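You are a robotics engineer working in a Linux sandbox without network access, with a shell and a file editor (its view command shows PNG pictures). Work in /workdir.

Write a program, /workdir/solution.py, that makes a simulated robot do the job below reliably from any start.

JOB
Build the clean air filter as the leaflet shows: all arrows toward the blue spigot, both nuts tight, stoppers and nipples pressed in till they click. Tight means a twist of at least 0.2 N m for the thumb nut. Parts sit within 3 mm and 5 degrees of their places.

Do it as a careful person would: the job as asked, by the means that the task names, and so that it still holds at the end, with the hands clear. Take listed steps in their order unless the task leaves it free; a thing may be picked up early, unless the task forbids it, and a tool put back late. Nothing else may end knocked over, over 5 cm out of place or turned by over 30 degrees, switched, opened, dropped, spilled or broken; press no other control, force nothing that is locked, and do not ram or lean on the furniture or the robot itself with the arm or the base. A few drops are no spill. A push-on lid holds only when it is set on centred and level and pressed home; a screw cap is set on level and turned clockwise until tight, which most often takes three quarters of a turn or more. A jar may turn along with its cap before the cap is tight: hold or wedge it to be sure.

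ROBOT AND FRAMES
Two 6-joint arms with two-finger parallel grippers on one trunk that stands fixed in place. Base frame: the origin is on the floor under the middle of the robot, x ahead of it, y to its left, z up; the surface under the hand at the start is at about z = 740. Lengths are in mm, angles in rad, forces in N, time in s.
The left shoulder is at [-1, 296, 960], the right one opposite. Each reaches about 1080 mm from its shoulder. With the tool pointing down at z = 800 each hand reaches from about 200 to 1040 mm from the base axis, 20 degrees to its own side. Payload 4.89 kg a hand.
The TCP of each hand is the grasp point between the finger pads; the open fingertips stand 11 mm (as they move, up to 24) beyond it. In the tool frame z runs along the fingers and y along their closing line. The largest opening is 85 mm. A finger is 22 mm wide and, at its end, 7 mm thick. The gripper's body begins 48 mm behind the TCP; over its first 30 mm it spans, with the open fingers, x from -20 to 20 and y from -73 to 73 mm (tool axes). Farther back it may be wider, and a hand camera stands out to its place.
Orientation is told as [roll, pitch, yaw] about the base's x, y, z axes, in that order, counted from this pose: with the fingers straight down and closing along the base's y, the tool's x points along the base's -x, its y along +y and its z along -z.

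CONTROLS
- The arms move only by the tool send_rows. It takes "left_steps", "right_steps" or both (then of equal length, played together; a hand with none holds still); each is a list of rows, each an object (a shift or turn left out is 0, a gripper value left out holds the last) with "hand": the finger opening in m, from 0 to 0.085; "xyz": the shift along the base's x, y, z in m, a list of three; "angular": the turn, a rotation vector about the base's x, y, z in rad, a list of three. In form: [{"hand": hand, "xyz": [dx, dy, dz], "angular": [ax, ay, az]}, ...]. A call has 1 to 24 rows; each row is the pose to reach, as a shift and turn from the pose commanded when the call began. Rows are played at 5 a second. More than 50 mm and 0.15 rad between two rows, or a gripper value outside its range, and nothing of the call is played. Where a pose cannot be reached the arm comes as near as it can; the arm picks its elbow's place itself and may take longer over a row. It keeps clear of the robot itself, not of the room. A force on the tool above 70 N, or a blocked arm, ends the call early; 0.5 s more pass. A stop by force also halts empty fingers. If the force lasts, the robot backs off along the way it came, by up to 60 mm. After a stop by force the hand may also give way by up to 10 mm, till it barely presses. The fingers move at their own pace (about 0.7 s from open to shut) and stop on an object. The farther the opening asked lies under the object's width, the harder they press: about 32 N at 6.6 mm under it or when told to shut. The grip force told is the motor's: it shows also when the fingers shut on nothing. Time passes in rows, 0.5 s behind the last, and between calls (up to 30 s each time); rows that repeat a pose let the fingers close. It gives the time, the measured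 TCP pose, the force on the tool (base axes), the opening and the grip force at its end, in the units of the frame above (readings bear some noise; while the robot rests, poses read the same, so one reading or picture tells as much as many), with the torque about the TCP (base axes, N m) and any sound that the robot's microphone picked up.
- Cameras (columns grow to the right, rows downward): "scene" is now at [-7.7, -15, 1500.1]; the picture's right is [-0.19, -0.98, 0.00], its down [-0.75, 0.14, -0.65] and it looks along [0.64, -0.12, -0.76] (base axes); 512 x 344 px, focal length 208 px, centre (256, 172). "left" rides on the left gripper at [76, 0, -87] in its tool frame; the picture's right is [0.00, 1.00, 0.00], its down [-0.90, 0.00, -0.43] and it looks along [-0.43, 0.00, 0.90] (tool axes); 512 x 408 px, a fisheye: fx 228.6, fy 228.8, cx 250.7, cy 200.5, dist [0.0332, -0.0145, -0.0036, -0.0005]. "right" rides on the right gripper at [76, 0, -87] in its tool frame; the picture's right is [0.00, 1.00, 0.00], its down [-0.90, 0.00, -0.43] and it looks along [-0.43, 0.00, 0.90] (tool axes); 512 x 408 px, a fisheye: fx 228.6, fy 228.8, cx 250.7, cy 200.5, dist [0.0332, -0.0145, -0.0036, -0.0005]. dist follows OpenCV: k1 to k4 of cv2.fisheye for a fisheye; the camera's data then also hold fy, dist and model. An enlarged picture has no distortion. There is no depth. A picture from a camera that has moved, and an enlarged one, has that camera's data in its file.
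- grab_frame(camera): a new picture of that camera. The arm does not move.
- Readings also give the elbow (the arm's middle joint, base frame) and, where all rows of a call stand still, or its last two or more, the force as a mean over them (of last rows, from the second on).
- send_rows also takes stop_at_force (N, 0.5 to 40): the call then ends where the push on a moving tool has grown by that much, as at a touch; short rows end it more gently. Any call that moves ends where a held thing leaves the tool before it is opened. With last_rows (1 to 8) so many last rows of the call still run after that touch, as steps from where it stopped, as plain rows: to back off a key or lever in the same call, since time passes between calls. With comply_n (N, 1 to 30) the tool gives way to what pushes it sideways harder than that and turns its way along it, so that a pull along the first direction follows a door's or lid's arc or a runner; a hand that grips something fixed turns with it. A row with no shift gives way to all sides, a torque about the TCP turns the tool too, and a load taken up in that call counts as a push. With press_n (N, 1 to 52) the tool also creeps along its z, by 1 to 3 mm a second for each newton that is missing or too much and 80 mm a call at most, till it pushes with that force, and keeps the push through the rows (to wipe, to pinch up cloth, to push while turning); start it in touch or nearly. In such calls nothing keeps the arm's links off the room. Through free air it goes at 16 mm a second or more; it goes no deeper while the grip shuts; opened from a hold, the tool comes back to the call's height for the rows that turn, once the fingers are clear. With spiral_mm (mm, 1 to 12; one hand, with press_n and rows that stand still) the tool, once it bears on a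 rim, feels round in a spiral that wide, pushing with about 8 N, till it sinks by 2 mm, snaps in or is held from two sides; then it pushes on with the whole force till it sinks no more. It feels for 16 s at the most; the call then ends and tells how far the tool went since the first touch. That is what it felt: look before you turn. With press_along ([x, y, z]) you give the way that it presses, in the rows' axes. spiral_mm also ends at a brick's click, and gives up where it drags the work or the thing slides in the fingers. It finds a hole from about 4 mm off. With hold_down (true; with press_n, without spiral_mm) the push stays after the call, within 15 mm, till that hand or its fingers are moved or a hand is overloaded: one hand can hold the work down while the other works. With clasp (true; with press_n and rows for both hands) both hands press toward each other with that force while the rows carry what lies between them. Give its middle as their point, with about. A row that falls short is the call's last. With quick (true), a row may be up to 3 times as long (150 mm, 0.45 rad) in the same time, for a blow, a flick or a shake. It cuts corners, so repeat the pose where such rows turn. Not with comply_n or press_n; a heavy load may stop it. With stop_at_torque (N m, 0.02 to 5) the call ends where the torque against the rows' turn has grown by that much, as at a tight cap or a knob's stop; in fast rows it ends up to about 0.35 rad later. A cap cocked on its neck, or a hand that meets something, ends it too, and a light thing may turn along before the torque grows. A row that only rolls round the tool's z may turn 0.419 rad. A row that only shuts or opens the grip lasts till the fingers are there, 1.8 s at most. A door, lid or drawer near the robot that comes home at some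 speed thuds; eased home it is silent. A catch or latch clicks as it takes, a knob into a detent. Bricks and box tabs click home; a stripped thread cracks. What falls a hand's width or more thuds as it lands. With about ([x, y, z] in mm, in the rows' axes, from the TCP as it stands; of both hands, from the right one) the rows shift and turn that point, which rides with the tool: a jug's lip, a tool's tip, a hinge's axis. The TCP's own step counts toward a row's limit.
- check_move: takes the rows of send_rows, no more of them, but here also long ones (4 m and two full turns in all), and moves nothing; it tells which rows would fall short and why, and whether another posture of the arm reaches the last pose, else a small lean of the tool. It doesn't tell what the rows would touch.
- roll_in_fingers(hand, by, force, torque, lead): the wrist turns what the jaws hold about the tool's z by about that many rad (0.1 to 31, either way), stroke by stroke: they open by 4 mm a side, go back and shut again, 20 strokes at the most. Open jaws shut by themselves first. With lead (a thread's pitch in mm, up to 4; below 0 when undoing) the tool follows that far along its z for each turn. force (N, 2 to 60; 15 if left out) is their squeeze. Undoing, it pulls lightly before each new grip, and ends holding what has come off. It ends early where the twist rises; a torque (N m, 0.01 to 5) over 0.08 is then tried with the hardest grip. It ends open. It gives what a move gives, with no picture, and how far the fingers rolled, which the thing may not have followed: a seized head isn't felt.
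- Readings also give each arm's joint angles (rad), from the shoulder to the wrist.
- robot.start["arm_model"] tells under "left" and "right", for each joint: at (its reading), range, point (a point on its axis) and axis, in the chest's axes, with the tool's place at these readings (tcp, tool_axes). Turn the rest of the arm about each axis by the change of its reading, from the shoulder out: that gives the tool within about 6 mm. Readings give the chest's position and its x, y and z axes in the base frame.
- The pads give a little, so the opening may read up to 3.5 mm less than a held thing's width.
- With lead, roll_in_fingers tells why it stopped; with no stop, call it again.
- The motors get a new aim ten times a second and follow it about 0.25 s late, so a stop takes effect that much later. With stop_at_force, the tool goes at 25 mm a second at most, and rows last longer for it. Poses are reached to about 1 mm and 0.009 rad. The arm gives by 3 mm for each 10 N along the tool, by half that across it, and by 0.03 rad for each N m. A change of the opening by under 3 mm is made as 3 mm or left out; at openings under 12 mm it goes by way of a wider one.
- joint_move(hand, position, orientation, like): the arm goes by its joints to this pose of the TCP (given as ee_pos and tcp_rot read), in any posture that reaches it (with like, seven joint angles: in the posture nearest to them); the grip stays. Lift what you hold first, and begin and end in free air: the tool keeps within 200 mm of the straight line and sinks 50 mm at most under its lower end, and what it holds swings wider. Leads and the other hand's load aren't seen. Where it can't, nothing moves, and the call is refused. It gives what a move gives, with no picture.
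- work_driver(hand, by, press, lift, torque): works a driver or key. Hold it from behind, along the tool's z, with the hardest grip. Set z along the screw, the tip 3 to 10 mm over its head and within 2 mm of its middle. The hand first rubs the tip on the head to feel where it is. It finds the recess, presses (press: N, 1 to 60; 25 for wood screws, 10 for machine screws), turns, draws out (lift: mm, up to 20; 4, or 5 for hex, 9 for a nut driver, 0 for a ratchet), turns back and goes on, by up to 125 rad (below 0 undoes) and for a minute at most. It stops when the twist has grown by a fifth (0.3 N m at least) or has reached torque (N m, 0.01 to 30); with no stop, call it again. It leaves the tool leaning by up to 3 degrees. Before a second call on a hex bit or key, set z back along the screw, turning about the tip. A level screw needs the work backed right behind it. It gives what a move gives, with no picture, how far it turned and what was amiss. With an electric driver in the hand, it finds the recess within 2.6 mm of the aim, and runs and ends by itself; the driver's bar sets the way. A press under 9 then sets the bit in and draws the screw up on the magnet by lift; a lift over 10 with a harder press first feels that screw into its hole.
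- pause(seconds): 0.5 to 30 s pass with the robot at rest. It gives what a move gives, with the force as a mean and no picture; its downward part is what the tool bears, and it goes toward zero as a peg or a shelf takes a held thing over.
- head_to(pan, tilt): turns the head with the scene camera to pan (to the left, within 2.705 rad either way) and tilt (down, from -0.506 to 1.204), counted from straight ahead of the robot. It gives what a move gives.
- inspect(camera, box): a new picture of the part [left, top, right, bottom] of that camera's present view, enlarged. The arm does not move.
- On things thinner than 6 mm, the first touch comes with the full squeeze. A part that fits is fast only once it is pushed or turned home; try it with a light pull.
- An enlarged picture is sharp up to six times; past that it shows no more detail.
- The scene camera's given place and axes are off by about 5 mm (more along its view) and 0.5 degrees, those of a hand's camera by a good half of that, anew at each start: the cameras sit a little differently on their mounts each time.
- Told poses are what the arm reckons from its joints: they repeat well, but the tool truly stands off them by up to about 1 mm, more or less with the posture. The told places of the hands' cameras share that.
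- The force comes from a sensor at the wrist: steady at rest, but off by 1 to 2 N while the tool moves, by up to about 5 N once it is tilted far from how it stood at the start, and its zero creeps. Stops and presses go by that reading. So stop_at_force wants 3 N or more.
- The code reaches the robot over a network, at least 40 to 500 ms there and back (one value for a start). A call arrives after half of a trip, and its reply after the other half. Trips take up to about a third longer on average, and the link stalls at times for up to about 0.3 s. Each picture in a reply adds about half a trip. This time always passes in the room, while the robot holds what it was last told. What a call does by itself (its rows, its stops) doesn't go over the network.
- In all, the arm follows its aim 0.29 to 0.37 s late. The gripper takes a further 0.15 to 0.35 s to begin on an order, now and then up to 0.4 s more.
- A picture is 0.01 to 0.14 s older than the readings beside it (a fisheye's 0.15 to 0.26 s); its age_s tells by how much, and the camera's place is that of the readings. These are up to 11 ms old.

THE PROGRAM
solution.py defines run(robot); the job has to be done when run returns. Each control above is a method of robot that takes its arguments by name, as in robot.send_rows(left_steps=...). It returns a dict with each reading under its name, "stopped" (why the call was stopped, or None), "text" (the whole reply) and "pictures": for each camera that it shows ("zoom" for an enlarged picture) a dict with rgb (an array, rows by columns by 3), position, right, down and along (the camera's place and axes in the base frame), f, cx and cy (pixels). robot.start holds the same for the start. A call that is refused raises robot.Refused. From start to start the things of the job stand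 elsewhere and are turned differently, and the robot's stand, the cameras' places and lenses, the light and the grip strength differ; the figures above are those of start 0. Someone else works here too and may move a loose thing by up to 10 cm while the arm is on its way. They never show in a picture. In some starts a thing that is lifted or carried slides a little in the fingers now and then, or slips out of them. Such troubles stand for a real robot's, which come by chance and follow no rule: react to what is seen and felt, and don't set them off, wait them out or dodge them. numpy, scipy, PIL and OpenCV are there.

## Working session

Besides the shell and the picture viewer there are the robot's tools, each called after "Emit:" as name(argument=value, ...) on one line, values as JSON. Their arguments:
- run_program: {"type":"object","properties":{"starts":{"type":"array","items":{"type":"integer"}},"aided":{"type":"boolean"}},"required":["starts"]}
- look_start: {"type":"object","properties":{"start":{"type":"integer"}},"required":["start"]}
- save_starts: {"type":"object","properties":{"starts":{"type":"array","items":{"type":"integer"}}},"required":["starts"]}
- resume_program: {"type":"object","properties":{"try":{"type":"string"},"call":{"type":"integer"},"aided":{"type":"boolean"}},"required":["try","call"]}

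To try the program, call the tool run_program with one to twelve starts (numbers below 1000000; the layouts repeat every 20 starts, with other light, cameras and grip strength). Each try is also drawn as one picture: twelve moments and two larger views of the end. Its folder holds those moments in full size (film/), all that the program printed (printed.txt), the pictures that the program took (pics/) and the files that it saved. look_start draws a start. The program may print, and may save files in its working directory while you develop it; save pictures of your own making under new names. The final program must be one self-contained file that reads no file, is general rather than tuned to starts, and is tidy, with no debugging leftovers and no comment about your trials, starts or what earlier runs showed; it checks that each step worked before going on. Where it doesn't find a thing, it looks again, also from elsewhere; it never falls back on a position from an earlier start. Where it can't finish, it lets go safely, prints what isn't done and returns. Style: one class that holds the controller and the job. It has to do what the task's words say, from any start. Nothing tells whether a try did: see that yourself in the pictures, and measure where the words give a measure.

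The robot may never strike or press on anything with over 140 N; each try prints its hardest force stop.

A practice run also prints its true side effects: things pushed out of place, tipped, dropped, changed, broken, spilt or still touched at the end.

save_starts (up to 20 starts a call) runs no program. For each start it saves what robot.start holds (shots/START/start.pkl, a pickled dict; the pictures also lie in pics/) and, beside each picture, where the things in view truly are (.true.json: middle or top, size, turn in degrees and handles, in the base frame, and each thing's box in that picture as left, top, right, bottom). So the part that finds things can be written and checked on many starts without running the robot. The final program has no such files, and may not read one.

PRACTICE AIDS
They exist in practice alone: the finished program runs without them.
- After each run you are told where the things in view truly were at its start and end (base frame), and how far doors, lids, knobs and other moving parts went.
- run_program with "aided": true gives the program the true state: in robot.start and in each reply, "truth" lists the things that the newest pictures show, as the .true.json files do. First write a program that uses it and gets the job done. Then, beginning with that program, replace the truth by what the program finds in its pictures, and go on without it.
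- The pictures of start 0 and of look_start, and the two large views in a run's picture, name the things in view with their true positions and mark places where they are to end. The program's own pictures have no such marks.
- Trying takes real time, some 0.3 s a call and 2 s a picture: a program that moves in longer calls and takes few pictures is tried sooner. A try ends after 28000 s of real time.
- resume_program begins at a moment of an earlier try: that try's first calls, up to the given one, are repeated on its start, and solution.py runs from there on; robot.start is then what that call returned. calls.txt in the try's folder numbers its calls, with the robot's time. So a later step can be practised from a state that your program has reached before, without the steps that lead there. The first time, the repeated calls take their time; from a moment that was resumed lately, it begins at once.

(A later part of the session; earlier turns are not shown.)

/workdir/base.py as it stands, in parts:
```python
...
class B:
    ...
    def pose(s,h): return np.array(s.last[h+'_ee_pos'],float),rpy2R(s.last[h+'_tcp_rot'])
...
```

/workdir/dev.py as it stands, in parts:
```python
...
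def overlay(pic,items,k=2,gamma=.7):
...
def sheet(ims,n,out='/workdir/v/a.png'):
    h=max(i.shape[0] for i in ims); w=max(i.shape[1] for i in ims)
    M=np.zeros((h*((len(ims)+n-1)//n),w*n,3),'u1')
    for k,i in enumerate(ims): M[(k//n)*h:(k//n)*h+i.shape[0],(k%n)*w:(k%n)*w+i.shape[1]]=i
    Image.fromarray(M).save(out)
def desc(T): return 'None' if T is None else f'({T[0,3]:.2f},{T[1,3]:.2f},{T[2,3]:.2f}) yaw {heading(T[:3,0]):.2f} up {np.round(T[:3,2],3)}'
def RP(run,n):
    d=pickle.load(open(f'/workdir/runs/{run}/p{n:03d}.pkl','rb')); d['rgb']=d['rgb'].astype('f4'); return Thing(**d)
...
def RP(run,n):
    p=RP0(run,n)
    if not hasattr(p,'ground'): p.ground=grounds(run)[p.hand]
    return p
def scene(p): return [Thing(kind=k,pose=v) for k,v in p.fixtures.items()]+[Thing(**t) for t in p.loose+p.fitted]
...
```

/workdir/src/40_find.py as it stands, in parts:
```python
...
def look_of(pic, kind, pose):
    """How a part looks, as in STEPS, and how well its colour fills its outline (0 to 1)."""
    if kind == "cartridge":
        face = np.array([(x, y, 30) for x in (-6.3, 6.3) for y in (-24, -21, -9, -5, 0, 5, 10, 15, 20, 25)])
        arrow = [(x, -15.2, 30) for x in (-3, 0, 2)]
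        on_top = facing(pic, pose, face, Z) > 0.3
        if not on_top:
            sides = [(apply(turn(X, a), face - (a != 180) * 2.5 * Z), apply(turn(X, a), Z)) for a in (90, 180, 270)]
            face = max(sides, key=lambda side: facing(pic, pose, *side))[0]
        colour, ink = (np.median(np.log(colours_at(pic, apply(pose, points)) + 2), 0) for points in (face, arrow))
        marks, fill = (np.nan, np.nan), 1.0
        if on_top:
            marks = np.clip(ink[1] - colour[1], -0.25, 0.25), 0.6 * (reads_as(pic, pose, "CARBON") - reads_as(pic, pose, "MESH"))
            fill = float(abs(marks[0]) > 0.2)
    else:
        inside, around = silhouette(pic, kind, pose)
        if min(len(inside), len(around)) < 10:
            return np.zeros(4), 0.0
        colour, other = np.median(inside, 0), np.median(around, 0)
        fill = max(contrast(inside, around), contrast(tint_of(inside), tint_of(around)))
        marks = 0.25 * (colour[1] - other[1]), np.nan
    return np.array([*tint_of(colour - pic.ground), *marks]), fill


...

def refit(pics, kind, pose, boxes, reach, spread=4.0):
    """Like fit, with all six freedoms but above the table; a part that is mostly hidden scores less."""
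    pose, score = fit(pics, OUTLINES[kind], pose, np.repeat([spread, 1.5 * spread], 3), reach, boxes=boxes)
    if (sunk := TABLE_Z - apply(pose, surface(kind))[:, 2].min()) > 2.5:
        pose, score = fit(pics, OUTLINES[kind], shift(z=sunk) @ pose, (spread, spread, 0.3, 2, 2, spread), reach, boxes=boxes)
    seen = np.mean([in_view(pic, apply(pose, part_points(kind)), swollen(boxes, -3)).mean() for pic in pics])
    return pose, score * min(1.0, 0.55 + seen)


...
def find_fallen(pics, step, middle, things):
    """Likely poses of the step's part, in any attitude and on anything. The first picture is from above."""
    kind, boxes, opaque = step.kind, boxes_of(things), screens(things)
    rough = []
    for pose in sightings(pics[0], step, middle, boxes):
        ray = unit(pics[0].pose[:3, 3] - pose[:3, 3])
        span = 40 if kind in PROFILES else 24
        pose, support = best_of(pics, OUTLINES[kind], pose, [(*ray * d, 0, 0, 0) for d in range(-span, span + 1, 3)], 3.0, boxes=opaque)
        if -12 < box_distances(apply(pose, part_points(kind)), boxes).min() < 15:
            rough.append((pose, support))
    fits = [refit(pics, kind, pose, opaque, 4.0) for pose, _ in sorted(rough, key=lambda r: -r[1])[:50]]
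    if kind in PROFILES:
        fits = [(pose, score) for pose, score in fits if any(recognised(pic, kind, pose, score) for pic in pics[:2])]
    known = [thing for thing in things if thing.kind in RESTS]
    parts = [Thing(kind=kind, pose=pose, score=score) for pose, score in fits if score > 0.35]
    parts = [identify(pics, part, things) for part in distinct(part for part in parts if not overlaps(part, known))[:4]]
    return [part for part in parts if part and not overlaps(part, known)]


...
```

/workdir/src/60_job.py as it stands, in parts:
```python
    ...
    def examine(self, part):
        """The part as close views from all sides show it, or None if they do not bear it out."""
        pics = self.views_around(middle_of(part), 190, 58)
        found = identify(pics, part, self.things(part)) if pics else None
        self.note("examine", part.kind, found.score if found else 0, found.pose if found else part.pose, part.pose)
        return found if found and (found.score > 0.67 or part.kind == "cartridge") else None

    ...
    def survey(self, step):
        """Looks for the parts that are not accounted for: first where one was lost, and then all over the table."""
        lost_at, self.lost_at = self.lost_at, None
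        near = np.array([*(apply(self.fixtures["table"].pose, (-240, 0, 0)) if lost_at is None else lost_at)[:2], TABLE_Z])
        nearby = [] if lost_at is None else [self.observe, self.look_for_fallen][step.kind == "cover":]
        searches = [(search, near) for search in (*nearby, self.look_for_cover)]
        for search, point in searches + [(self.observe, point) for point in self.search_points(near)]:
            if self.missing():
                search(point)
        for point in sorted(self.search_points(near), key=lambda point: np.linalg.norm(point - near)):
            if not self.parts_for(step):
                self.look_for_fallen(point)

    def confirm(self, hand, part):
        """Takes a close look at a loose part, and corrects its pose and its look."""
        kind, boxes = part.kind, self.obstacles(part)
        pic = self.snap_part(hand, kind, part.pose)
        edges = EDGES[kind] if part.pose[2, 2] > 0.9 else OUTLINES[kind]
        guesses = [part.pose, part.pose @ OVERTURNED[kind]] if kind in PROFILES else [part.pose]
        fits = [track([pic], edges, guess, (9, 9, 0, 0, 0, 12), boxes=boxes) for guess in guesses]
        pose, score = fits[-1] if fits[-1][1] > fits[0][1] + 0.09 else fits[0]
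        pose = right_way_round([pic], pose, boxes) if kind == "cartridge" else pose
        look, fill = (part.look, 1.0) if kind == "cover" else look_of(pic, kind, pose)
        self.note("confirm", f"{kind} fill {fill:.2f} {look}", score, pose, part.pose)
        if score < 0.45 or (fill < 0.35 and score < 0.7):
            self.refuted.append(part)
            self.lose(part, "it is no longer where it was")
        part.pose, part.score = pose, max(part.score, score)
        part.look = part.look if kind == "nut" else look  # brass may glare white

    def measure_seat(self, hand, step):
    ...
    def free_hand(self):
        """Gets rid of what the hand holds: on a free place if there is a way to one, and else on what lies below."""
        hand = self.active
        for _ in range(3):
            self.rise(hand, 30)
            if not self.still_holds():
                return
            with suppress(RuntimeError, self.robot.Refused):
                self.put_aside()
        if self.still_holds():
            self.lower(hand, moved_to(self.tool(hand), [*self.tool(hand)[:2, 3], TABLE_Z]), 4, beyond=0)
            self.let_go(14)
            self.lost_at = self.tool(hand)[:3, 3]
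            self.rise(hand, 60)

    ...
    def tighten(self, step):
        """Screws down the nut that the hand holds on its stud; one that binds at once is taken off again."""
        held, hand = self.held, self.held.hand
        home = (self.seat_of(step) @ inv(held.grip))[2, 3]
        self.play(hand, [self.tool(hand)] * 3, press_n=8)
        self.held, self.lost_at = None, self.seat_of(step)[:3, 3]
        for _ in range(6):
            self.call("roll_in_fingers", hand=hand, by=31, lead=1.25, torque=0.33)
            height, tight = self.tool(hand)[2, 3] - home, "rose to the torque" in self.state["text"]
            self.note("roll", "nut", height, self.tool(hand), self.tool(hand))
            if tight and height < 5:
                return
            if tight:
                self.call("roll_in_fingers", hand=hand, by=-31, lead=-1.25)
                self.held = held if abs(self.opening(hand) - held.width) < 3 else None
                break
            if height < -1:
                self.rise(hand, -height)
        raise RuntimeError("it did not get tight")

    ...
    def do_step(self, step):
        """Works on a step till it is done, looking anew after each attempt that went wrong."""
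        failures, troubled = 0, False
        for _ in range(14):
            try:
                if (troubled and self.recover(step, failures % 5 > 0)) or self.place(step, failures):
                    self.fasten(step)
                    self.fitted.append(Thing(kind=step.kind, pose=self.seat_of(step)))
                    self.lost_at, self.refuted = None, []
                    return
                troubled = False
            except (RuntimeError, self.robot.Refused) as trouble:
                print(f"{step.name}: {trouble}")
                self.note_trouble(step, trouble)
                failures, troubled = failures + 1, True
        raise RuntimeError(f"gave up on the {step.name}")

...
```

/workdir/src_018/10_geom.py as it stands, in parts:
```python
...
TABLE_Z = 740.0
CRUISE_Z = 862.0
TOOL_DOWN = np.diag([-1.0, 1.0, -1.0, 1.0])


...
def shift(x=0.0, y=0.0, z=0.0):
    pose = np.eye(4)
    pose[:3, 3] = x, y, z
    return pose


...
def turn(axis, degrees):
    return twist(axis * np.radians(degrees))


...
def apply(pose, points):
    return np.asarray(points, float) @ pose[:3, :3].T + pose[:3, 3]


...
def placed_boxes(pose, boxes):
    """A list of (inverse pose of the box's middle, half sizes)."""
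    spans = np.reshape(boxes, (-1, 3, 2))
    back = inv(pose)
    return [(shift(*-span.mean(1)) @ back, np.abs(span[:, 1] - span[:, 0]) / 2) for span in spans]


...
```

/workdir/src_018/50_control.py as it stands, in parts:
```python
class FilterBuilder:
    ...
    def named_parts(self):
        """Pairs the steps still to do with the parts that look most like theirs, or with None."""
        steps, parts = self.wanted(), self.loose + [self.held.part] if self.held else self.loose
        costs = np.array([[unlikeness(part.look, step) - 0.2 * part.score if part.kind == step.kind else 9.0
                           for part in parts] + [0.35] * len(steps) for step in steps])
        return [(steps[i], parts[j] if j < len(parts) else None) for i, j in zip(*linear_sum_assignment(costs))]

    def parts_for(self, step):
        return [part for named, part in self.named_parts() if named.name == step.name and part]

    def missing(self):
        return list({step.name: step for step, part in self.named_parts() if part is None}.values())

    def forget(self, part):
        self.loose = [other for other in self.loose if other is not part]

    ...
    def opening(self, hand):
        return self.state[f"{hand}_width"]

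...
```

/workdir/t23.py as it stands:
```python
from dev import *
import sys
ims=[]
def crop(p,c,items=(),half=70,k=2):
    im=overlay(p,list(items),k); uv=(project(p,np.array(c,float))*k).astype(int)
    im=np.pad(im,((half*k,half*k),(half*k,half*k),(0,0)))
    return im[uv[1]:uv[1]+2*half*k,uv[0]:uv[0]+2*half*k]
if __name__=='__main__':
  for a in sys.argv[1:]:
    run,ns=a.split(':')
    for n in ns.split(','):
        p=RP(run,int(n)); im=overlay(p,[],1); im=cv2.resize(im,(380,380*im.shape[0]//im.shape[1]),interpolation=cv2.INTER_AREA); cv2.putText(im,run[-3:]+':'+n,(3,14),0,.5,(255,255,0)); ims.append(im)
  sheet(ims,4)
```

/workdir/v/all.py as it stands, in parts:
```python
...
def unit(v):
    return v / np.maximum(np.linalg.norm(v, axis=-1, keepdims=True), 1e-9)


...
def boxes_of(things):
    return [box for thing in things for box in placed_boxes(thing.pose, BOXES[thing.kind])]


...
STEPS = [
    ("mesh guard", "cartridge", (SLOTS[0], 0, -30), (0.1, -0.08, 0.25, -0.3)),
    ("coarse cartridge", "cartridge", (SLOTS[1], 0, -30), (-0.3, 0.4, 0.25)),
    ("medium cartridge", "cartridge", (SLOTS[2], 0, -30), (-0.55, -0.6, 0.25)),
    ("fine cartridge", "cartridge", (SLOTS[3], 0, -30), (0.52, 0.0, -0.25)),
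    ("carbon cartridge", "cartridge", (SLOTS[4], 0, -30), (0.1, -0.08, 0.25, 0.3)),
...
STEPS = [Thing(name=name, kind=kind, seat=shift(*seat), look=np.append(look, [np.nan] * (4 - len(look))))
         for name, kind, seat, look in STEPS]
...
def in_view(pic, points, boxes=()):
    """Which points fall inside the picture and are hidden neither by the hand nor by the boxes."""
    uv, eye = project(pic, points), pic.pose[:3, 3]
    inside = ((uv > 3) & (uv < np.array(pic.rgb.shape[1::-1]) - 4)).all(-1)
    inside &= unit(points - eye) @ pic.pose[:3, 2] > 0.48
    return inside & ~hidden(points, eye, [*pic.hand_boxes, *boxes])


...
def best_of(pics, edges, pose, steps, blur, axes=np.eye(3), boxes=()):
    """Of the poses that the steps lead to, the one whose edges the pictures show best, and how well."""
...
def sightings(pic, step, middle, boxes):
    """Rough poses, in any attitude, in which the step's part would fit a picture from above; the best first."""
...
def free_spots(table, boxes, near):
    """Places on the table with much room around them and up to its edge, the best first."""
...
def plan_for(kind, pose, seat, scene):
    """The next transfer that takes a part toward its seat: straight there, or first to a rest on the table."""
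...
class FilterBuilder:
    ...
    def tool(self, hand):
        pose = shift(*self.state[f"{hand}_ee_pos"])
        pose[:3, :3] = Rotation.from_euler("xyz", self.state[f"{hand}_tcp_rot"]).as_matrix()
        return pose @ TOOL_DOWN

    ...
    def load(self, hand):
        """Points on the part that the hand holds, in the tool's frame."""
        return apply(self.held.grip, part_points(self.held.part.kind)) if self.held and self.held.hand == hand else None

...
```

View /workdir/v/a.png

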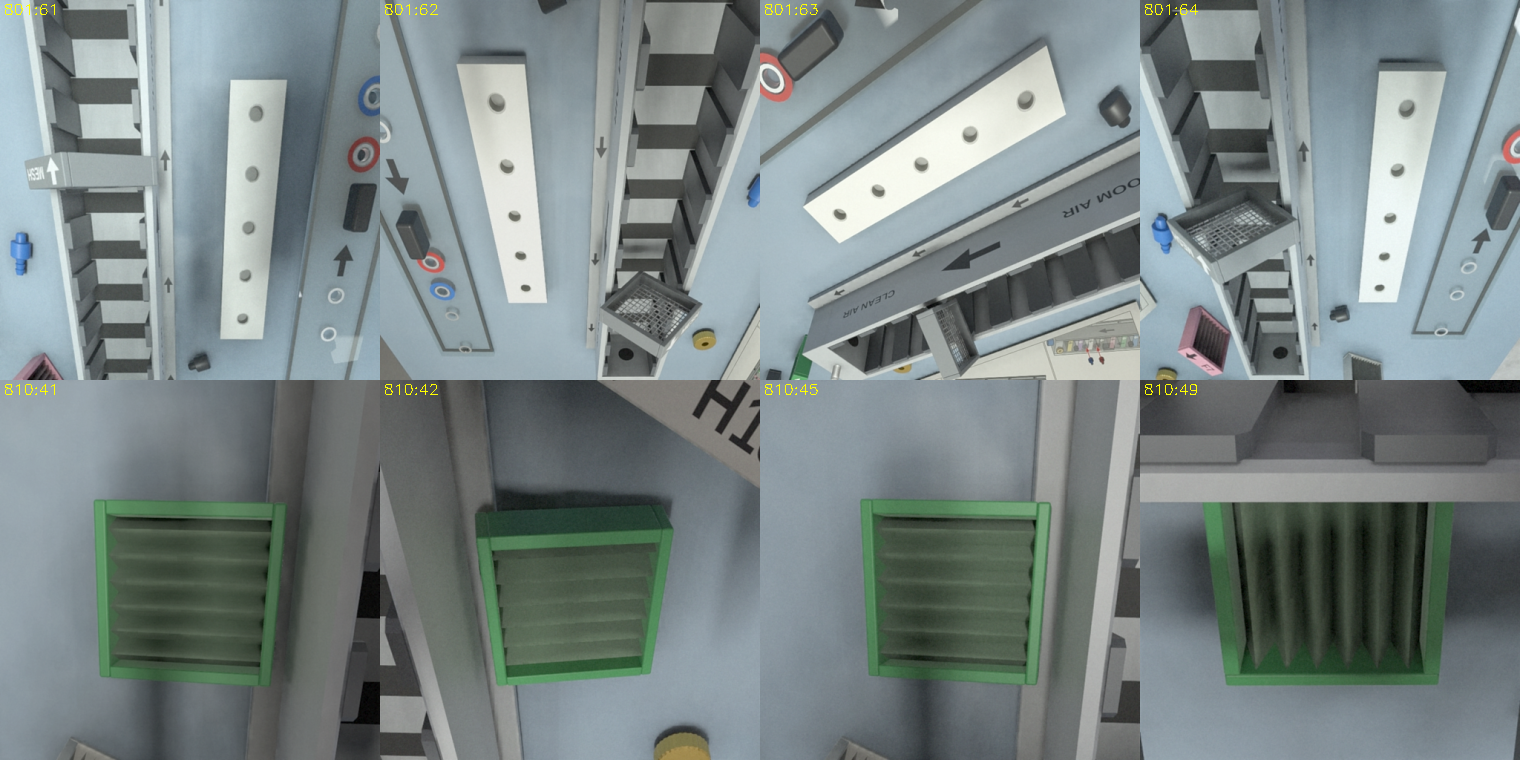

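```bash
cd /workdir && cat > t44.py <<'E'
from dev import *
run='019_start801'
tr=np.array([701,-119,825.])
for base in (29,61,81):
  pics=[RP(run,k) for k in range(base,base+4)]
  st=STEPS[0]; things=scene(pics[0]); boxes=boxes_of(things)
  for j,p in enumerate(pics):
    S=sightings(p,st,p.point,boxes); eye=p.pose[:3,3]
    hits=[(i,round(np.degrees(np.arccos(unit(s[:3,3]-eye)@unit(tr-eye))),1),round(abs(s[1,0]),2)) for i,s in enumerate(S)]
    print(base+j,[h for h in hits if h[1]<2][:6])
p=RP('019_start810',181)
for t in p.loose:
    if t['kind']=='cartridge': print(t['pose'][:3,3],t['look'],round(t['score'],2))
E
python t44.py; cat src/45_grasps.py
```

```text
29 []
30 []
31 [(126, np.float64(1.3), np.float64(0.34)), (129, np.float64(1.3), np.float64(0.34)), (171, np.float64(1.4), np.float64(0.97))]
32 []
61 [(19, np.float64(1.8), np.float64(0.86)), (20, np.float64(1.8), np.float64(0.86))]
62 [(83, np.float64(1.2), np.float64(0.7)), (125, np.float64(1.2), np.float64(0.87)), (198, np.float64(1.4), np.float64(0.52)), (225, np.float64(1.2), np.float64(0.49)), (244, np.float64(1.6), np.float64(0.98)), (266, np.float64(1.8), np.float64(0.9))]
63 [(124, np.float64(1.2), np.float64(0.99)), (127, np.float64(1.2), np.float64(0.99))]
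64 []
81 []
82 []
83 [(140, np.float64(0.7), np.float64(0.99))]
84 [(86, np.float64(1.5), np.float64(0.79))]
[549.68 183.59 770.  ] [ 0.33 -0.04  0.25  0.11] 0.9
[455.01 180.63 770.  ] [ 0.28 -1.02 -0.25 -0.09] 0.9
[ 633.24 -472.97  770.  ] [ 0.54  0.58  0.25 -0.09] 0.89
[709.27 -66.63 752.25] [ 0.12 -0.04 -0.07 -0.11] 0.88
[ 767.91 -266.15  770.  ] [ 0.12 -0.12  0.25  0.3 ] 0.87
[735.3    5.52 770.  ] [ 0.14 -0.13 -0.25  0.03] 0.81
# ---------------------------------------------------------------- grasps

TILTS = (0, 15, -15, 30, -30, 40, -40, 50, -50)
NUT_GRASP = Thing(pose=shift(z=28.5) @ TOOL_DOWN, width=26, opening=40)


def holds_of(kind, pose, cramped):
    """Lines to close the jaws along, each with the width, a cost, a point to aim at and how far to go beyond it.

    In cramped places a part is also taken askew or off centre, which is good only for moving it out.
    """
    axes, middle = pose[:3, :3].T, apply(pose, MIDDLES[kind])
    holds = []
    if kind == "cover":
        holds.append((axes[0], 36, 0, apply(pose, 22 * Z), 18))
    elif kind == "cartridge":
        for across, half, cost in zip(axes, CARTRIDGE_HALF, (0, 3, 3)):
            up = unit(Z - across[2] * across)
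            rise = (CARTRIDGE_HALF / np.abs(axes @ up + 1e-9)).min()
            holds.append((across, 2 * half, cost, middle + up * max(rise - 10, 0), 9))
    else:
        (bottom, _), *_, (top, _) = PROFILES[kind]
        width, depth = (26, 5.5) if kind == "nut" else (16, 7)
        rims = [(pose @ turn(Z, a))[:3, 1] for a in range(0, 180, 20)]
        holds += [(across, width, 0, middle, depth) for across in rims]
        holds.append((axes[2], top - bottom, 5, apply(pose, (top + bottom) / 2 * Z), depth))
    holds = [hold for hold in holds if abs(hold[0][2]) < 0.6]
    if not cramped or (kind in PROFILES and abs(axes[2, 2]) > 0.8):
        return holds
    offsets, skews = ((-16, 0, 16), (0,)) if kind == "cartridge" else ((-5, 0, 5), range(-39, 40, 13))
    return [(turn(Z, skew)[:3, :3] @ across, width + abs(skew) / 8, cost + abs(skew) / 8 + bool(offset),
             aim + offset * unit(np.cross(Z, across)), depth)
            for (across, width, cost, aim, depth), offset, skew in product(holds, offsets, skews)
            if width == 16 or abs(skew) < 15]


def grasps_of(kind, pose, cramped=False):
    """Ways to grasp a part that rests at the pose: the tool's pose in the part's frame, and what each costs."""
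    if kind == "cover":
        pose = np.eye(4)
    floor = apply(pose, part_points(kind))[:, 2].min() + (10 if kind == "cover" else 1)
    grasps = []
    for (across, width, cost, aim, depth), tilt in product(holds_of(kind, pose, cramped), TILTS + (22, -22) * cramped):
        up = unit(Z - across[2] * across)
        ahead, aside = turn(across, tilt)[:3, :3] @ -up, turn(across, tilt - np.sign(tilt) * 90)[:3, :3] @ up
        sin, cos = abs(np.sin(np.radians(tilt))), np.cos(np.radians(tilt))
        height = (aim[2] - floor - abs(across[2]) * (width / 2 + 12)) / up[2]
        deepest = min(depth, (height - 2 * sin) / cos)
        for deep in [deepest] + [deep for deep in (0.3, -2.2) if abs(tilt) >= 30 and deep < deepest]:
            tip = aim + deep * ahead + aside * max(0.0, 11 - (height - deep * cos) / max(sin, 1e-3)) * bool(tilt)
            shallow = np.interp(deep, [-2.2, 0.3, 5], [3, 1, 0])
            for flip, (gap, tight) in product((1, -1), ((14, 0), (7, 2))) if deep > -2.5 else ():
                tool = shift(*(tip - fingertip(width) * ahead))
                tool[:3, :3] = np.stack([np.cross(flip * across, ahead), flip * across, ahead], 1)
                grasps.append(Thing(pose=inv(pose) @ tool, width=width, opening=width + gap,
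                                    cost=cost + abs(tilt) / 15 + shallow + tight))
    return grasps


def spins(kind, pose):
    """The poses that are as good as this one for an upright part."""
    return [pose @ turn(Z, a) for a in range(0, 360, 20)] if kind in PROFILES else [pose]


def hover_over(pose, opening):
    """The tool pose above a grasp from which the camera checks it."""
    return raised(shift(z=30) @ pose, TABLE_Z + 78, opening)


def lookout(kind, seat, grip, opening):
    """The tool pose above a seat from which the camera sees it past the held part, and not too flatly."""
    tool, level = seat @ inv(grip), CRUISE_Z - 20 * (kind == "cartridge")
    tool = raised(shift(*-25 * tool[:2, 2]) @ tool, level, opening, apply(grip, part_points(kind)))
    return shift(z=max(0.0, seat[2, 3] + 100 - (tool @ CAMERA)[2, 3])) @ tool


def lean_cost(tool):
    lean = np.degrees(np.arccos(np.clip(-tool[2, 2], -1, 1)))
    return lean / 30 + (lean / 42) ** 4 if lean < 65 else np.inf


def visit_cost(hand, pose, opening, boxes, spare=0.035):
    """How tight it is for the hand to come straight down to the pose; infinite if the arm has not that much to spare."""
    if clearances(hand, pose[None], opening, boxes)[0] < 0.5:
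        return np.inf
    top = raised(shift(z=70) @ pose, CRUISE_Z, opening)
    column = np.array([*(shift(z=z) @ pose for z in (6, 18, 35, 60)), top])
    gap = clearances(hand, column, opening, boxes).min()
    leeway, rolls, _ = posture(hand, column)
    return np.inf if gap < 1.5 or leeway.min() < spare else max(0.0, 7 - gap) + 0.3 * abs(rolls[0])


def release_cost(hand, kind, tool, width, boxes, seated):
    """Like visit_cost, for letting go of a part; a nut on its stud also needs the upright hand to turn."""
    if not seated:
        return visit_cost(hand, shift(z=0.7) @ tool, min(width + 14, 85), boxes, spare=0.15)
    if kind == "nut":
        if tool[2, 2] > -0.9997:
            return np.inf
        gaps = clearances(hand, np.array([tool @ turn(Z, a) for a in range(0, 360, 40)]), width + 12, boxes)
        if gaps[gaps > -99].min(initial=99) < 0.5:
            return np.inf
    poor_view = kind in PLUGS and tool[2, 0] < -0.3
    return visit_cost(hand, tool, width + 7, boxes) + 2 * poor_view


def possible_picks(kind, pose, scene, cramped=False):
    """The hands and grasps that might take a part from the pose; how tight they are is worked out when needed."""
    return [Thing(hand=hand, grasp=grasp, tool=pose @ grasp.pose, tightness=None,
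                  cost=grasp.cost + lean_cost(pose @ grasp.pose) + 1.5 * (hand != scene.active))
            for grasp, hand in product(grasps_of(kind, pose, cramped), SIDE)]


def pick_cost(pick, scene):
    """Like visit_cost, for a grasp: the fingers also need room as they close, and one that has failed is shunned."""
    if clearances(pick.hand, pick.tool[None], pick.grasp.width, scene.boxes)[0] < -1:
        return np.inf
    repeats = sum(distance(pick.tool, tool) < 8 and abs(pick.tool[:3, 1] @ tool[:3, 1]) > 0.97 for tool in scene.failed)
    return visit_cost(pick.hand, pick.tool, pick.grasp.opening, scene.boxes) + 5 * repeats


def best_transfer(kind, picks, targets, scene, seated):
    """The best of the picks for bringing a part to one of the target poses, or None."""
    best = Thing(cost=np.inf)
    bounds = [pick.cost + lean_cost(targets[0] @ pick.grasp.pose) for pick in picks]
    for i, target in product(np.argsort(bounds), targets):
        pick, hand, grasp = picks[i], picks[i].hand, picks[i].grasp
        if bounds[i] >= best.cost - 0.5:
            break
        if pick.tightness is None:
            pick.tightness = pick_cost(pick, scene)
        if bounds[i] + pick.tightness < best.cost - 0.5:
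            tool, grip = shift(z=4 * (seated and kind in PLUGS)) @ target @ grasp.pose, inv(grasp.pose)
            cost = bounds[i] + pick.tightness + release_cost(hand, kind, tool, grasp.width, scene.boxes, seated)
            if cost < best.cost:
                end = lookout(kind, target, grip, grasp.width) if seated else tool
                if crossing(hand, pick.tool, end, grasp.width, scene.room, apply(grip, part_points(kind))) is not None:
                    best = Thing(hand=hand, grasp=grasp, target=target, seated=seated, cost=cost)
    return best if best.cost < np.inf else None


def free_spots(table, boxes, near):
    """Places on the table with much room around them and up to its edge, the best first."""
    grid = np.array([(x, y, 0) for x, y in product(range(-290, 60, 20), range(-360, 380, 20))])
    spots, standing = apply(table, grid), [box for box in boxes if inv(box[0])[2, 3] > TABLE_Z]
    gap = np.minimum(box_distances(spots + 10 * Z, standing).min(0), grid[:, 0] + 335)
    merit = np.minimum(gap, 110) - 0.03 * np.linalg.norm(spots - near, axis=1)
    merit -= 0.05 * np.linalg.norm(spots[:, :2] - (540, -50), axis=1)
    chosen = []
    for i in np.argsort(-merit):
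        if gap[i] > 42 and all(np.linalg.norm(spots[i] - spot) > 70 for spot in chosen):
            chosen.append(spots[i])
    return chosen[:6]


def best_relay(kind, picks, rests, scene, suits):
    """A transfer to a free place on the table, into one of the rests and a pose that suits; None if there is none."""
    for spot, rest in product(scene.spots, rests):
        targets = [shift(*spot) @ turn(Z, yaw) @ rest for yaw in range(0, 360, 45)]
        while targets and (plan := best_transfer(kind, picks, targets, scene, False)):
            if suits(plan.target):
                return plan
            targets = [target for target in targets if target is not plan.target]
    return None


def plan_for(kind, pose, seat, scene):
    """The next transfer that takes a part toward its seat: straight there, or first to a rest on the table."""
    def to_seat(start):
        return best_transfer(kind, possible_picks(kind, start, scene), spins(kind, seat), scene, True)

    def easy_to_seat(start):
        onward = to_seat(start)
        return onward and onward.cost < 12

    def relay(start, rests, suits, cramped=False):
        return best_relay(kind, possible_picks(kind, start, scene, cramped), rests, scene, suits)

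    def to_rest(start):
        return relay(start, [RESTS[kind]], lambda laid: True)

    def to_halfway(start):
        return to_rest(start) or relay(start, HALFWAY_RESTS[kind], to_rest)

    direct = to_seat(pose) if kind != "cartridge" or pose[2, 2] > 0.9 else None
    if kind == "cover" or (direct and direct.cost < 14):
        return direct
    for cramped in (False, True):
        plan = (relay(pose, [RESTS[kind]], easy_to_seat, cramped) or direct or relay(pose, [RESTS[kind]], to_seat, cramped)
                or relay(pose, HALFWAY_RESTS[kind], to_rest, cramped) or relay(pose, HEADSTANDS[kind], to_halfway, cramped))
        if plan:
            return plan
    return None
```

```bash
cd /workdir && python - <<'E'
from dev import *
import pickle
last=None
for n in range(15,182):
    d=pickle.load(open(f'runs/019_start810/p{n:03d}.pkl','rb'))
    f=[t for t in d['loose'] if t['kind']=='cartridge' and np.linalg.norm(t['pose'][:2,3]-(549,184))<15]
    s=f and (str(f[0]['look']),round(f[0]['score'],2),desc(f[0]['pose']))
    if s!=last: print(n,s); last=s; nn=n; T=f and f[0]['pose']
p=RP('019_start810',nn-1)
from t23 import crop
sheet([crop(p,T[:3,3],[('cartridge',T)],70,4),crop(p,T[:3,3],[],70,4)],2)
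E
```

```text
15 []
17 ('[ 0.53  0.01 -0.25 -0.1 ]', 0.75, '(549.96,183.13,770.00) yaw -65.43 up [0. 0. 1.]')
20 ('[ 0.49  0.   -0.25  0.02]', 0.77, '(548.38,184.08,770.00) yaw -64.70 up [0. 0. 1.]')
54 ('[ 0.52  0.01 -0.25  0.  ]', 0.83, '(549.24,183.48,770.00) yaw -64.59 up [0. 0. 1.]')
55 ('[ 0.33 -0.04  0.25  0.11]', 0.9, '(549.68,183.59,770.00) yaw -65.99 up [0. 0. 1.]')
```

View /workdir/v/a.png

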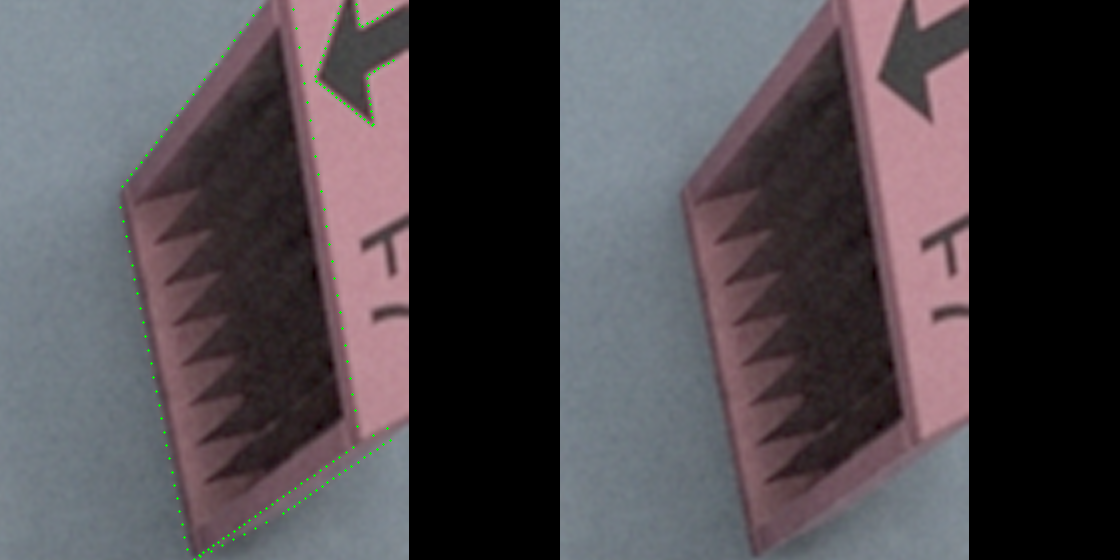

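```bash
cd /workdir && cp -r src src_019 && python - <<'E'
import re
def sub(f,a,b):
    s=open(f).read(); assert s.count(a)==1,(f,a,s.count(a)); open(f,'w').write(s.replace(a,b))
sub('src/40_find.py','''            fill = float(abs(marks[0]) > 0.2)
''','''            fill = float(abs(marks[0]) > 0.2 and in_view(pic, apply(pose, face)).mean() > 0.8)
''')
sub('src/60_job.py','''        part.look = part.look if kind == "nut" else look  # brass may glare white
''','''        part.look = look if fill > 0.35 and kind != "nut" else part.look  # brass may glare white
''')
sub('src/50_control.py','''        for _ in range(3):
            start, load, widest''','''        for _ in range(6):
            start, load, widest''')
sub('src/60_job.py','''                search(point)
        for point in sorted''','''                search(point)
        for part in self.unnamed_parts() if not self.parts_for(step) else ():
            self.forget(part)
            self.loose += filter(None, [self.examine(part)])
        for point in sorted''')
sub('src/50_control.py','''    def missing(self):''','''    def unnamed_parts(self):
        named = [part for _, part in self.named_parts()]
        return [part for part in self.loose if all(part is not other for other in named)]

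    def missing(self):''')
sub('src/60_job.py','''        failures, troubled = 0, False
        for _ in range(14):
            try:''','''        failures, troubled, deadline = 0, False, self.state["time_s"] + PATIENCE_S
        for _ in range(14):
            if self.state["time_s"] > deadline:
                break
            try:''')
sub('src/10_geom.py','''CRUISE_Z = 862.0
''','''CRUISE_Z = 862.0
PATIENCE_S = 2000.0
''')
sub('src/40_find.py','''def refit(''','''def wedged(pics, housing, middle):
    """Rough poses, near the middle, of a cartridge that stands on a corner in the housing's opening."""
    steps = [(*step, 0, 0, 0) for step in product(range(-24, 25, 4), range(-9, 10, 3), range(-9, 10, 3))]
    starts = [housing @ shift(x, 0, 14) @ turn(X, a) for x, a in product(range(-144, 145, 48), range(10, 171, 10))]
    return [best_of(pics, frame_edges, start, steps, 3.0, housing[:3, :3])[0]
            for start in starts if np.linalg.norm(start[:2, 3] - middle[:2]) < 130]


def refit(''')
sub('src/40_find.py','''    rough = []
    for pose in sightings(pics[0], step, middle, boxes):''','''    rough, guesses = [], sightings(pics[0], step, middle, boxes)
    if kind == "cartridge":
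        guesses += wedged(pics, next(thing.pose for thing in things if thing.kind == "housing"), middle)
    for pose in guesses:''')
E
cat > t44.py <<'E'
from dev import *
run='019_start801'
for base in (29,61,81):
  pics=[RP(run,k) for k in range(base,base+4)]
  st=STEPS[0]; things=scene(pics[0]); boxes=boxes_of(things)
  t=time.time(); W=wedged(pics,pics[0].fixtures['housing'],pics[0].point); print(base,len(W),time.time()-t)
  t=time.time(); r=find_fallen(pics,st,pics[0].point,things)
  print([f'{x.score:.2f} {desc(x.pose)}' for x in r],time.time()-t)
  for x in r:
    if np.linalg.norm(x.pose[:3,3]-(701,-119,825))<10:
      b=boxes_of(things); table=pics[0].fixtures['table']
      room=boxes_of([Thing(kind=k,pose=pics[0].fixtures[k]) for k in ('table','leaflet')])+placed_boxes(table,[(-350,350,-500,500,0,CRUISE_Z-TABLE_Z-14)])
      pl=plan_for('cartridge',x.pose,pics[0].fixtures['housing']@st.seat,Thing(boxes=b,room=room,spots=free_spots(table,b,x.pose[:3,3]),active='left',failed=[]))
      print(pl and (pl.hand,pl.grasp.width,pl.cost,desc(x.pose@pl.grasp.pose),desc(pl.target)))
E
python t44.py
```

```text
29 85 4.202045440673828
['0.67 (701.67,-119.33,824.47) yaw -88.64 up [0.75 0.01 0.66]'] 36.36627531051636
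('left', np.float64(16.0), np.float64(3.9631988982186495), '(701.69,-119.90,865.92) yaw -178.64 up [-0.    0.01 -1.  ]', '(625.15,277.98,770.00) yaw -45.00 up [0. 0. 1.]')
61 85 3.78214955329895
['0.73 (701.84,-119.32,825.55) yaw -87.71 up [0.75 0.03 0.66]'] 34.87455916404724
('left', np.float64(16.0), np.float64(3.9178958820446605), '(701.85,-119.54,867.10) yaw -177.71 up [-0.    0.01 -1.  ]', '(625.15,277.98,770.00) yaw -45.00 up [0. 0. 1.]')
81 51 2.5669541358947754
['0.74 (701.87,-120.13,825.15) yaw -88.32 up [0.76 0.01 0.66]', '0.68 (846.90,-266.85,798.18) yaw 3.10 up [ 0.36  0.09 -0.93]'] 31.385396242141724
('left', np.float64(16.0), np.float64(3.9768611987700613), '(701.89,-120.87,866.59) yaw -178.32 up [-0.    0.02 -1.  ]', '(625.15,277.98,770.00) yaw -45.00 up [0. 0. 1.]')
```

```bash
cd /workdir && for r in 805 812; do grep -B7 -A4 "mesh guard: it is not seen in its place" runs/019_start$r/log.txt | cut -c1-170; echo; done; grep -B22 -A2 "carbon cartridge: it would not go in" runs/019_start804/log.txt | grep -v " seat \| grip " | cut -c1-170; grep -B8 -A3 "not seen between" runs/019_start818/log.txt | cut -c1-170
```

```text
PLAN mesh guard at [ 824.72 -524.91  770.  ] up [0. 0. 1.] right w16.0 o30.0 tilt 30>30 cam low cost 9.0 direct 0.2s #49
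  [24] #52 t133 confirm cartridge fill 1.00 [ 0.09 -0.09  0.25 -0.33] 0.78 d [ 0.13 -0.25  0.  ] r [0. 0. 1.] 
  [24] #55 t140 grasp cartridge 16.10 d [0.2  0.04 0.11] r [ 0.47 -0.07 -0.02] 
  [25] #58 t148 seat housing 0.84 d [ 0.51 -0.1   0.  ] r [0.   0.   0.06] 
  [26] #59 t148 grip cartridge 0.84 d [0.4  0.41 4.83] r [ 0.22 -0.95  0.23] 
  [26] #62 t157 insert cartridge -0.54 d [ 0.08 -0.1  -0.54] r [-0.09 -0.31  0.02] F [1.4, 0.2, 5.5] z 815.2
  [27] #65 t161 seated cartridge fill 0.00 unl 0.38 0.91 d [-0.22  0.32 -0.18] r [0.   0.   0.26] 
TROUBLE [28] #66 t160.9 mesh guard: it is not seen in its place; tool (704.1,-7.6,857.4) yaw 177.9 up [ 0.48 -0.01 -0.88] w 22.8
  [29] #69 t167 seat housing 0.75 d [-0.18  0.08  0.  ] r [0.   0.   0.02] 
  [30] #70 t167 seated cartridge fill 1.00 unl 0.03 0.82 d [ 0.04  0.13 -0.01] r [0.   0.   0.26] 
  [31] #71 t167 seated cartridge fill 1.00 unl 0.03 0.81 d [ 0.03  0.14 -0.02] r [0.   0.   0.27] 
PLAN coarse cartridge at [612.16 232.37 770.  ] up [0. 0. 1.] right w16.0 o30.0 tilt 0>0 cam low cost 2.1 direct 0.1s #71

PLAN mesh guard at [ 617.17 -612.22  770.  ] up [0. 0. 1.] right w16.0 o30.0 tilt 30>30 cam low cost 7.4 direct 0.2s #48
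  [24] #50 t127 confirm cartridge fill 1.00 [ 0.09 -0.09  0.25 -0.33] 0.73 d [0.6  0.54 0.  ] r [0.   0.   0.12] 
  [24] #53 t135 grasp cartridge 16.10 d [ 0.83 -0.05  0.51] r [0.08 0.04 0.27] 
  [25] #56 t143 seat housing 0.86 d [-0.18  0.18  0.  ] r [0.   0.   0.07] 
  [26] #57 t143 grip cartridge 0.79 d [0.41 0.02 0.81] r [0.32 0.6  0.05] 
  [26] #60 t151 insert cartridge -0.85 d [ 0.61 -0.25 -0.85] r [-0.01  0.08 -0.35] F [0.8, 0.5, 0.5] z 811.5
  [27] #63 t155 seated cartridge fill 0.00 unl 0.40 0.89 d [-0.1  -0.2  -0.27] r [ 0.    0.   -0.14] 
TROUBLE [28] #64 t155.0 mesh guard: it is not seen in its place; tool (592.6,-47.6,856.0) yaw 179.8 up [ 0.51  0.   -0.86] w 22.9
  [29] #67 t161 seat housing 0.80 d [-0.33  0.14  0.  ] r [0.   0.   0.02] 
  [30] #68 t161 seated cartridge fill 1.00 unl 0.04 0.86 d [-0.27 -0.16  0.02] r [ 0.    0.   -0.19] 
  [31] #69 t161 seated cartridge fill 1.00 unl 0.05 0.85 d [-0.29 -0.16  0.02] r [ 0.   0.  -0.2] 
PLAN coarse cartridge at [576.15 247.07 770.  ] up [0. 0. 1.] right w16.0 o30.0 tilt 0>0 cam low cost 1.9 direct 0.0s #69

PLAN carbon cartridge at [ 627.38 -440.23  770.  ] up [0. 0. 1.] right w16.0 o30.0 tilt 15>15 cam high cost 4.1 direct 0.1s #142
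  [43] #144 t269 confirm cartridge fill 1.00 [ 0.13 -0.18  0.25  0.34] 0.78 d [0.93 0.48 0.  ] r [0.   0.   0.04] 
  [43] #147 t274 grasp cartridge 16.00 d [-0.01  0.06  0.01] r [-0.3  -0.39  0.08] 
  [45] #154 t285 insert cartridge 58.99 d [ 0.83  0.03 58.99] r [ 0.02 -0.1   0.23] F [0.7, -1.7, 0.6] z 868.9
  [47] #160 t291 insert cartridge 58.37 d [-0.05  0.04 58.37] r [-0.1   0.32  0.1 ] F [0.4, -2.0, 0.7] z 868.8
  [49] #166 t297 insert cartridge 58.38 d [-0.   -0.05 58.38] r [-0.11  0.11 -0.01] F [0.7, -1.6, 1.0] z 869.0
  [51] #172 t303 insert cartridge 58.42 d [ 0.13 -0.49 58.42] r [-0.04  0.21 -0.08] F [0.5, -1.7, 0.8] z 868.9
  [53] #178 t309 insert cartridge 58.40 d [ 0.48 -0.31 58.4 ] r [-0.01 -0.02 -0.14] F [0.3, -1.8, 0.6] z 868.9
  [55] #186 t317 insert cartridge 58.47 d [-0.18 -0.62 58.47] r [ 0.15 -0.16 -0.15] F [-0.1, -2.1, 0.8] z 869.1
TROUBLE [56] #187 t317.1 carbon cartridge: it would not go in; tool (752.6,-100.2,869.1) yaw 179.8 up [-0.41 -0.   -0.91] w 16.0
  [159] #542 t1841 seated stopper fill 1.00 unl 0.13 0.74 d [-0.4  -0.61  0.12] r [ 0.  0. -0.] 
   #546 t1850.8 send_rows ['heard: snap']
  [159] #546 t1851 press stopper 1.00 d [ 0.45  0.4  -0.24] r [ 0.2  -0.35  0.3 ] F [-5.1, -0.7, 27.9] z 854.7
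PLAN stopper at [ 730.79 -366.56  748.  ] up [-0.99  0.13  0.  ] right w16 o30 tilt 40>50 cam high cost 9.9 direct 0.2s #547
  [160] #549 t1856 confirm stopper fill 0.89 [ 0.09 -0.05 -0.32   nan] 0.83 d [-0.88  0.61  0.  ] r [-0.   -0.   -0.04] 
  [160] #552 t1866 grasp stopper 16.00 d [-0.21 -0.55  0.24] r [-0.13  0.02 -0.09] 
  [161] #556 t1877 seat cover 0.88 d [-0.15 -0.86  0.  ] r [ 0.    0.   -0.04] 
  [162] #557 t1877 grip stopper 0.49 d [1.16 0.1  0.93] r [-0.94  2.62 -0.85] 
TROUBLE [163] #558 t1877.3 stopper: it is not seen between the fingers; tool (740.0,-158.3,892.4) yaw -69.7 up [ 0.27 -0.72 -0.64] w 16.0
  [164] #562 t1892 grip stopper 0.62 d [0.08 0.35 0.32] r [-0.34  0.48 -0.41] 
  [165] #569 t1906 seat cover 0.90 d [-0.5   0.49  0.  ] r [0. 0. 0.] 
  [169] #577 t1925 examine stopper 0.78 d [ 2.08  0.91 -0.76] r [-0.   -0.    0.34] (594.1,-287.2,747.2) yaw -135.1 up [-0.71  0.7  -0.  ]
```

```bash
cd /workdir && grep -A26 "PLAN carbon cartridge at \[ 627" runs/019_start804/log.txt | grep -v " seat " | cut -c1-170; cat > t45.py <<'E'
from dev import *
ims=[]
for run,n in (('019_start804',45),('019_start804',47),('019_start804',56),('019_start805',27),('019_start818',162)):
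    p=RP(run,n); it=[(p.held[0],p.tool@p.held[1])] if p.held else []
    im=overlay(p,it,1); ims.append(cv2.resize(im,(480,480*im.shape[0]//im.shape[1])))
sheet(ims,3)
E
python t45.py
```

```text
PLAN carbon cartridge at [ 627.38 -440.23  770.  ] up [0. 0. 1.] right w16.0 o30.0 tilt 15>15 cam high cost 4.1 direct 0.1s #142
  [43] #144 t269 confirm cartridge fill 1.00 [ 0.13 -0.18  0.25  0.34] 0.78 d [0.93 0.48 0.  ] r [0.   0.   0.04] 
  [43] #147 t274 grasp cartridge 16.00 d [-0.01  0.06  0.01] r [-0.3  -0.39  0.08] 
  [45] #151 t281 grip cartridge 0.88 d [-3.58 -0.4  -3.41] r [-0.34 -9.21 -0.14] 
  [45] #154 t285 insert cartridge 58.99 d [ 0.83  0.03 58.99] r [ 0.02 -0.1   0.23] F [0.7, -1.7, 0.6] z 868.9
  [47] #157 t287 grip cartridge 0.89 d [-0.31  0.13  0.42] r [0.07 0.02 0.15] 
  [47] #160 t291 insert cartridge 58.37 d [-0.05  0.04 58.37] r [-0.1   0.32  0.1 ] F [0.4, -2.0, 0.7] z 868.8
  [49] #163 t293 grip cartridge 0.90 d [-0.44  0.01  0.02] r [-0.   -0.09  0.02] 
  [49] #166 t297 insert cartridge 58.38 d [-0.   -0.05 58.38] r [-0.11  0.11 -0.01] F [0.7, -1.6, 1.0] z 869.0
  [51] #169 t299 grip cartridge 0.90 d [0.63 0.03 0.13] r [ 0.04 -0.02  0.02] 
  [51] #172 t303 insert cartridge 58.42 d [ 0.13 -0.49 58.42] r [-0.04  0.21 -0.08] F [0.5, -1.7, 0.8] z 868.9
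  [53] #175 t305 grip cartridge 0.88 d [-0.08 -0.08 -0.02] r [-0.06  0.06  0.05] 
  [53] #178 t309 insert cartridge 58.40 d [ 0.48 -0.31 58.4 ] r [-0.01 -0.02 -0.14] F [0.3, -1.8, 0.6] z 868.9
  [55] #181 t311 grip cartridge 0.89 d [0.13 0.22 0.2 ] r [ 0.18 -0.02  0.09] 
  [55] #186 t317 insert cartridge 58.47 d [-0.18 -0.62 58.47] r [ 0.15 -0.16 -0.15] F [-0.1, -2.1, 0.8] z 869.1
TROUBLE [56] #187 t317.1 carbon cartridge: it would not go in; tool (752.6,-100.2,869.1) yaw 179.8 up [-0.41 -0.   -0.91] w 16.0
  [57] #190 t323 grip cartridge 0.87 d [-0.5  -0.04  1.38] r [ 0.01  1.65 -0.06] 
  [61] #203 t348 examine cartridge 0.84 d [-0.3  -2.62 -1.12] r [ 0.   -0.    0.85] (607.1,-442.8,768.9) yaw -44.2 up [-0.  0.  1.]
PLAN carbon cartridge at [ 607.09 -442.8   768.88] up [-0.  0.  1.] right w16.0 o30.0 tilt 15>15 cam high cost 3.9 direct 0.1s #203
  [62] #205 t360 confirm cartridge fill 1.00 [ 0.14 -0.11  0.25  0.33] 0.77 d [0.18 0.31 0.  ] r [-0.   -0.    0.13] 
```

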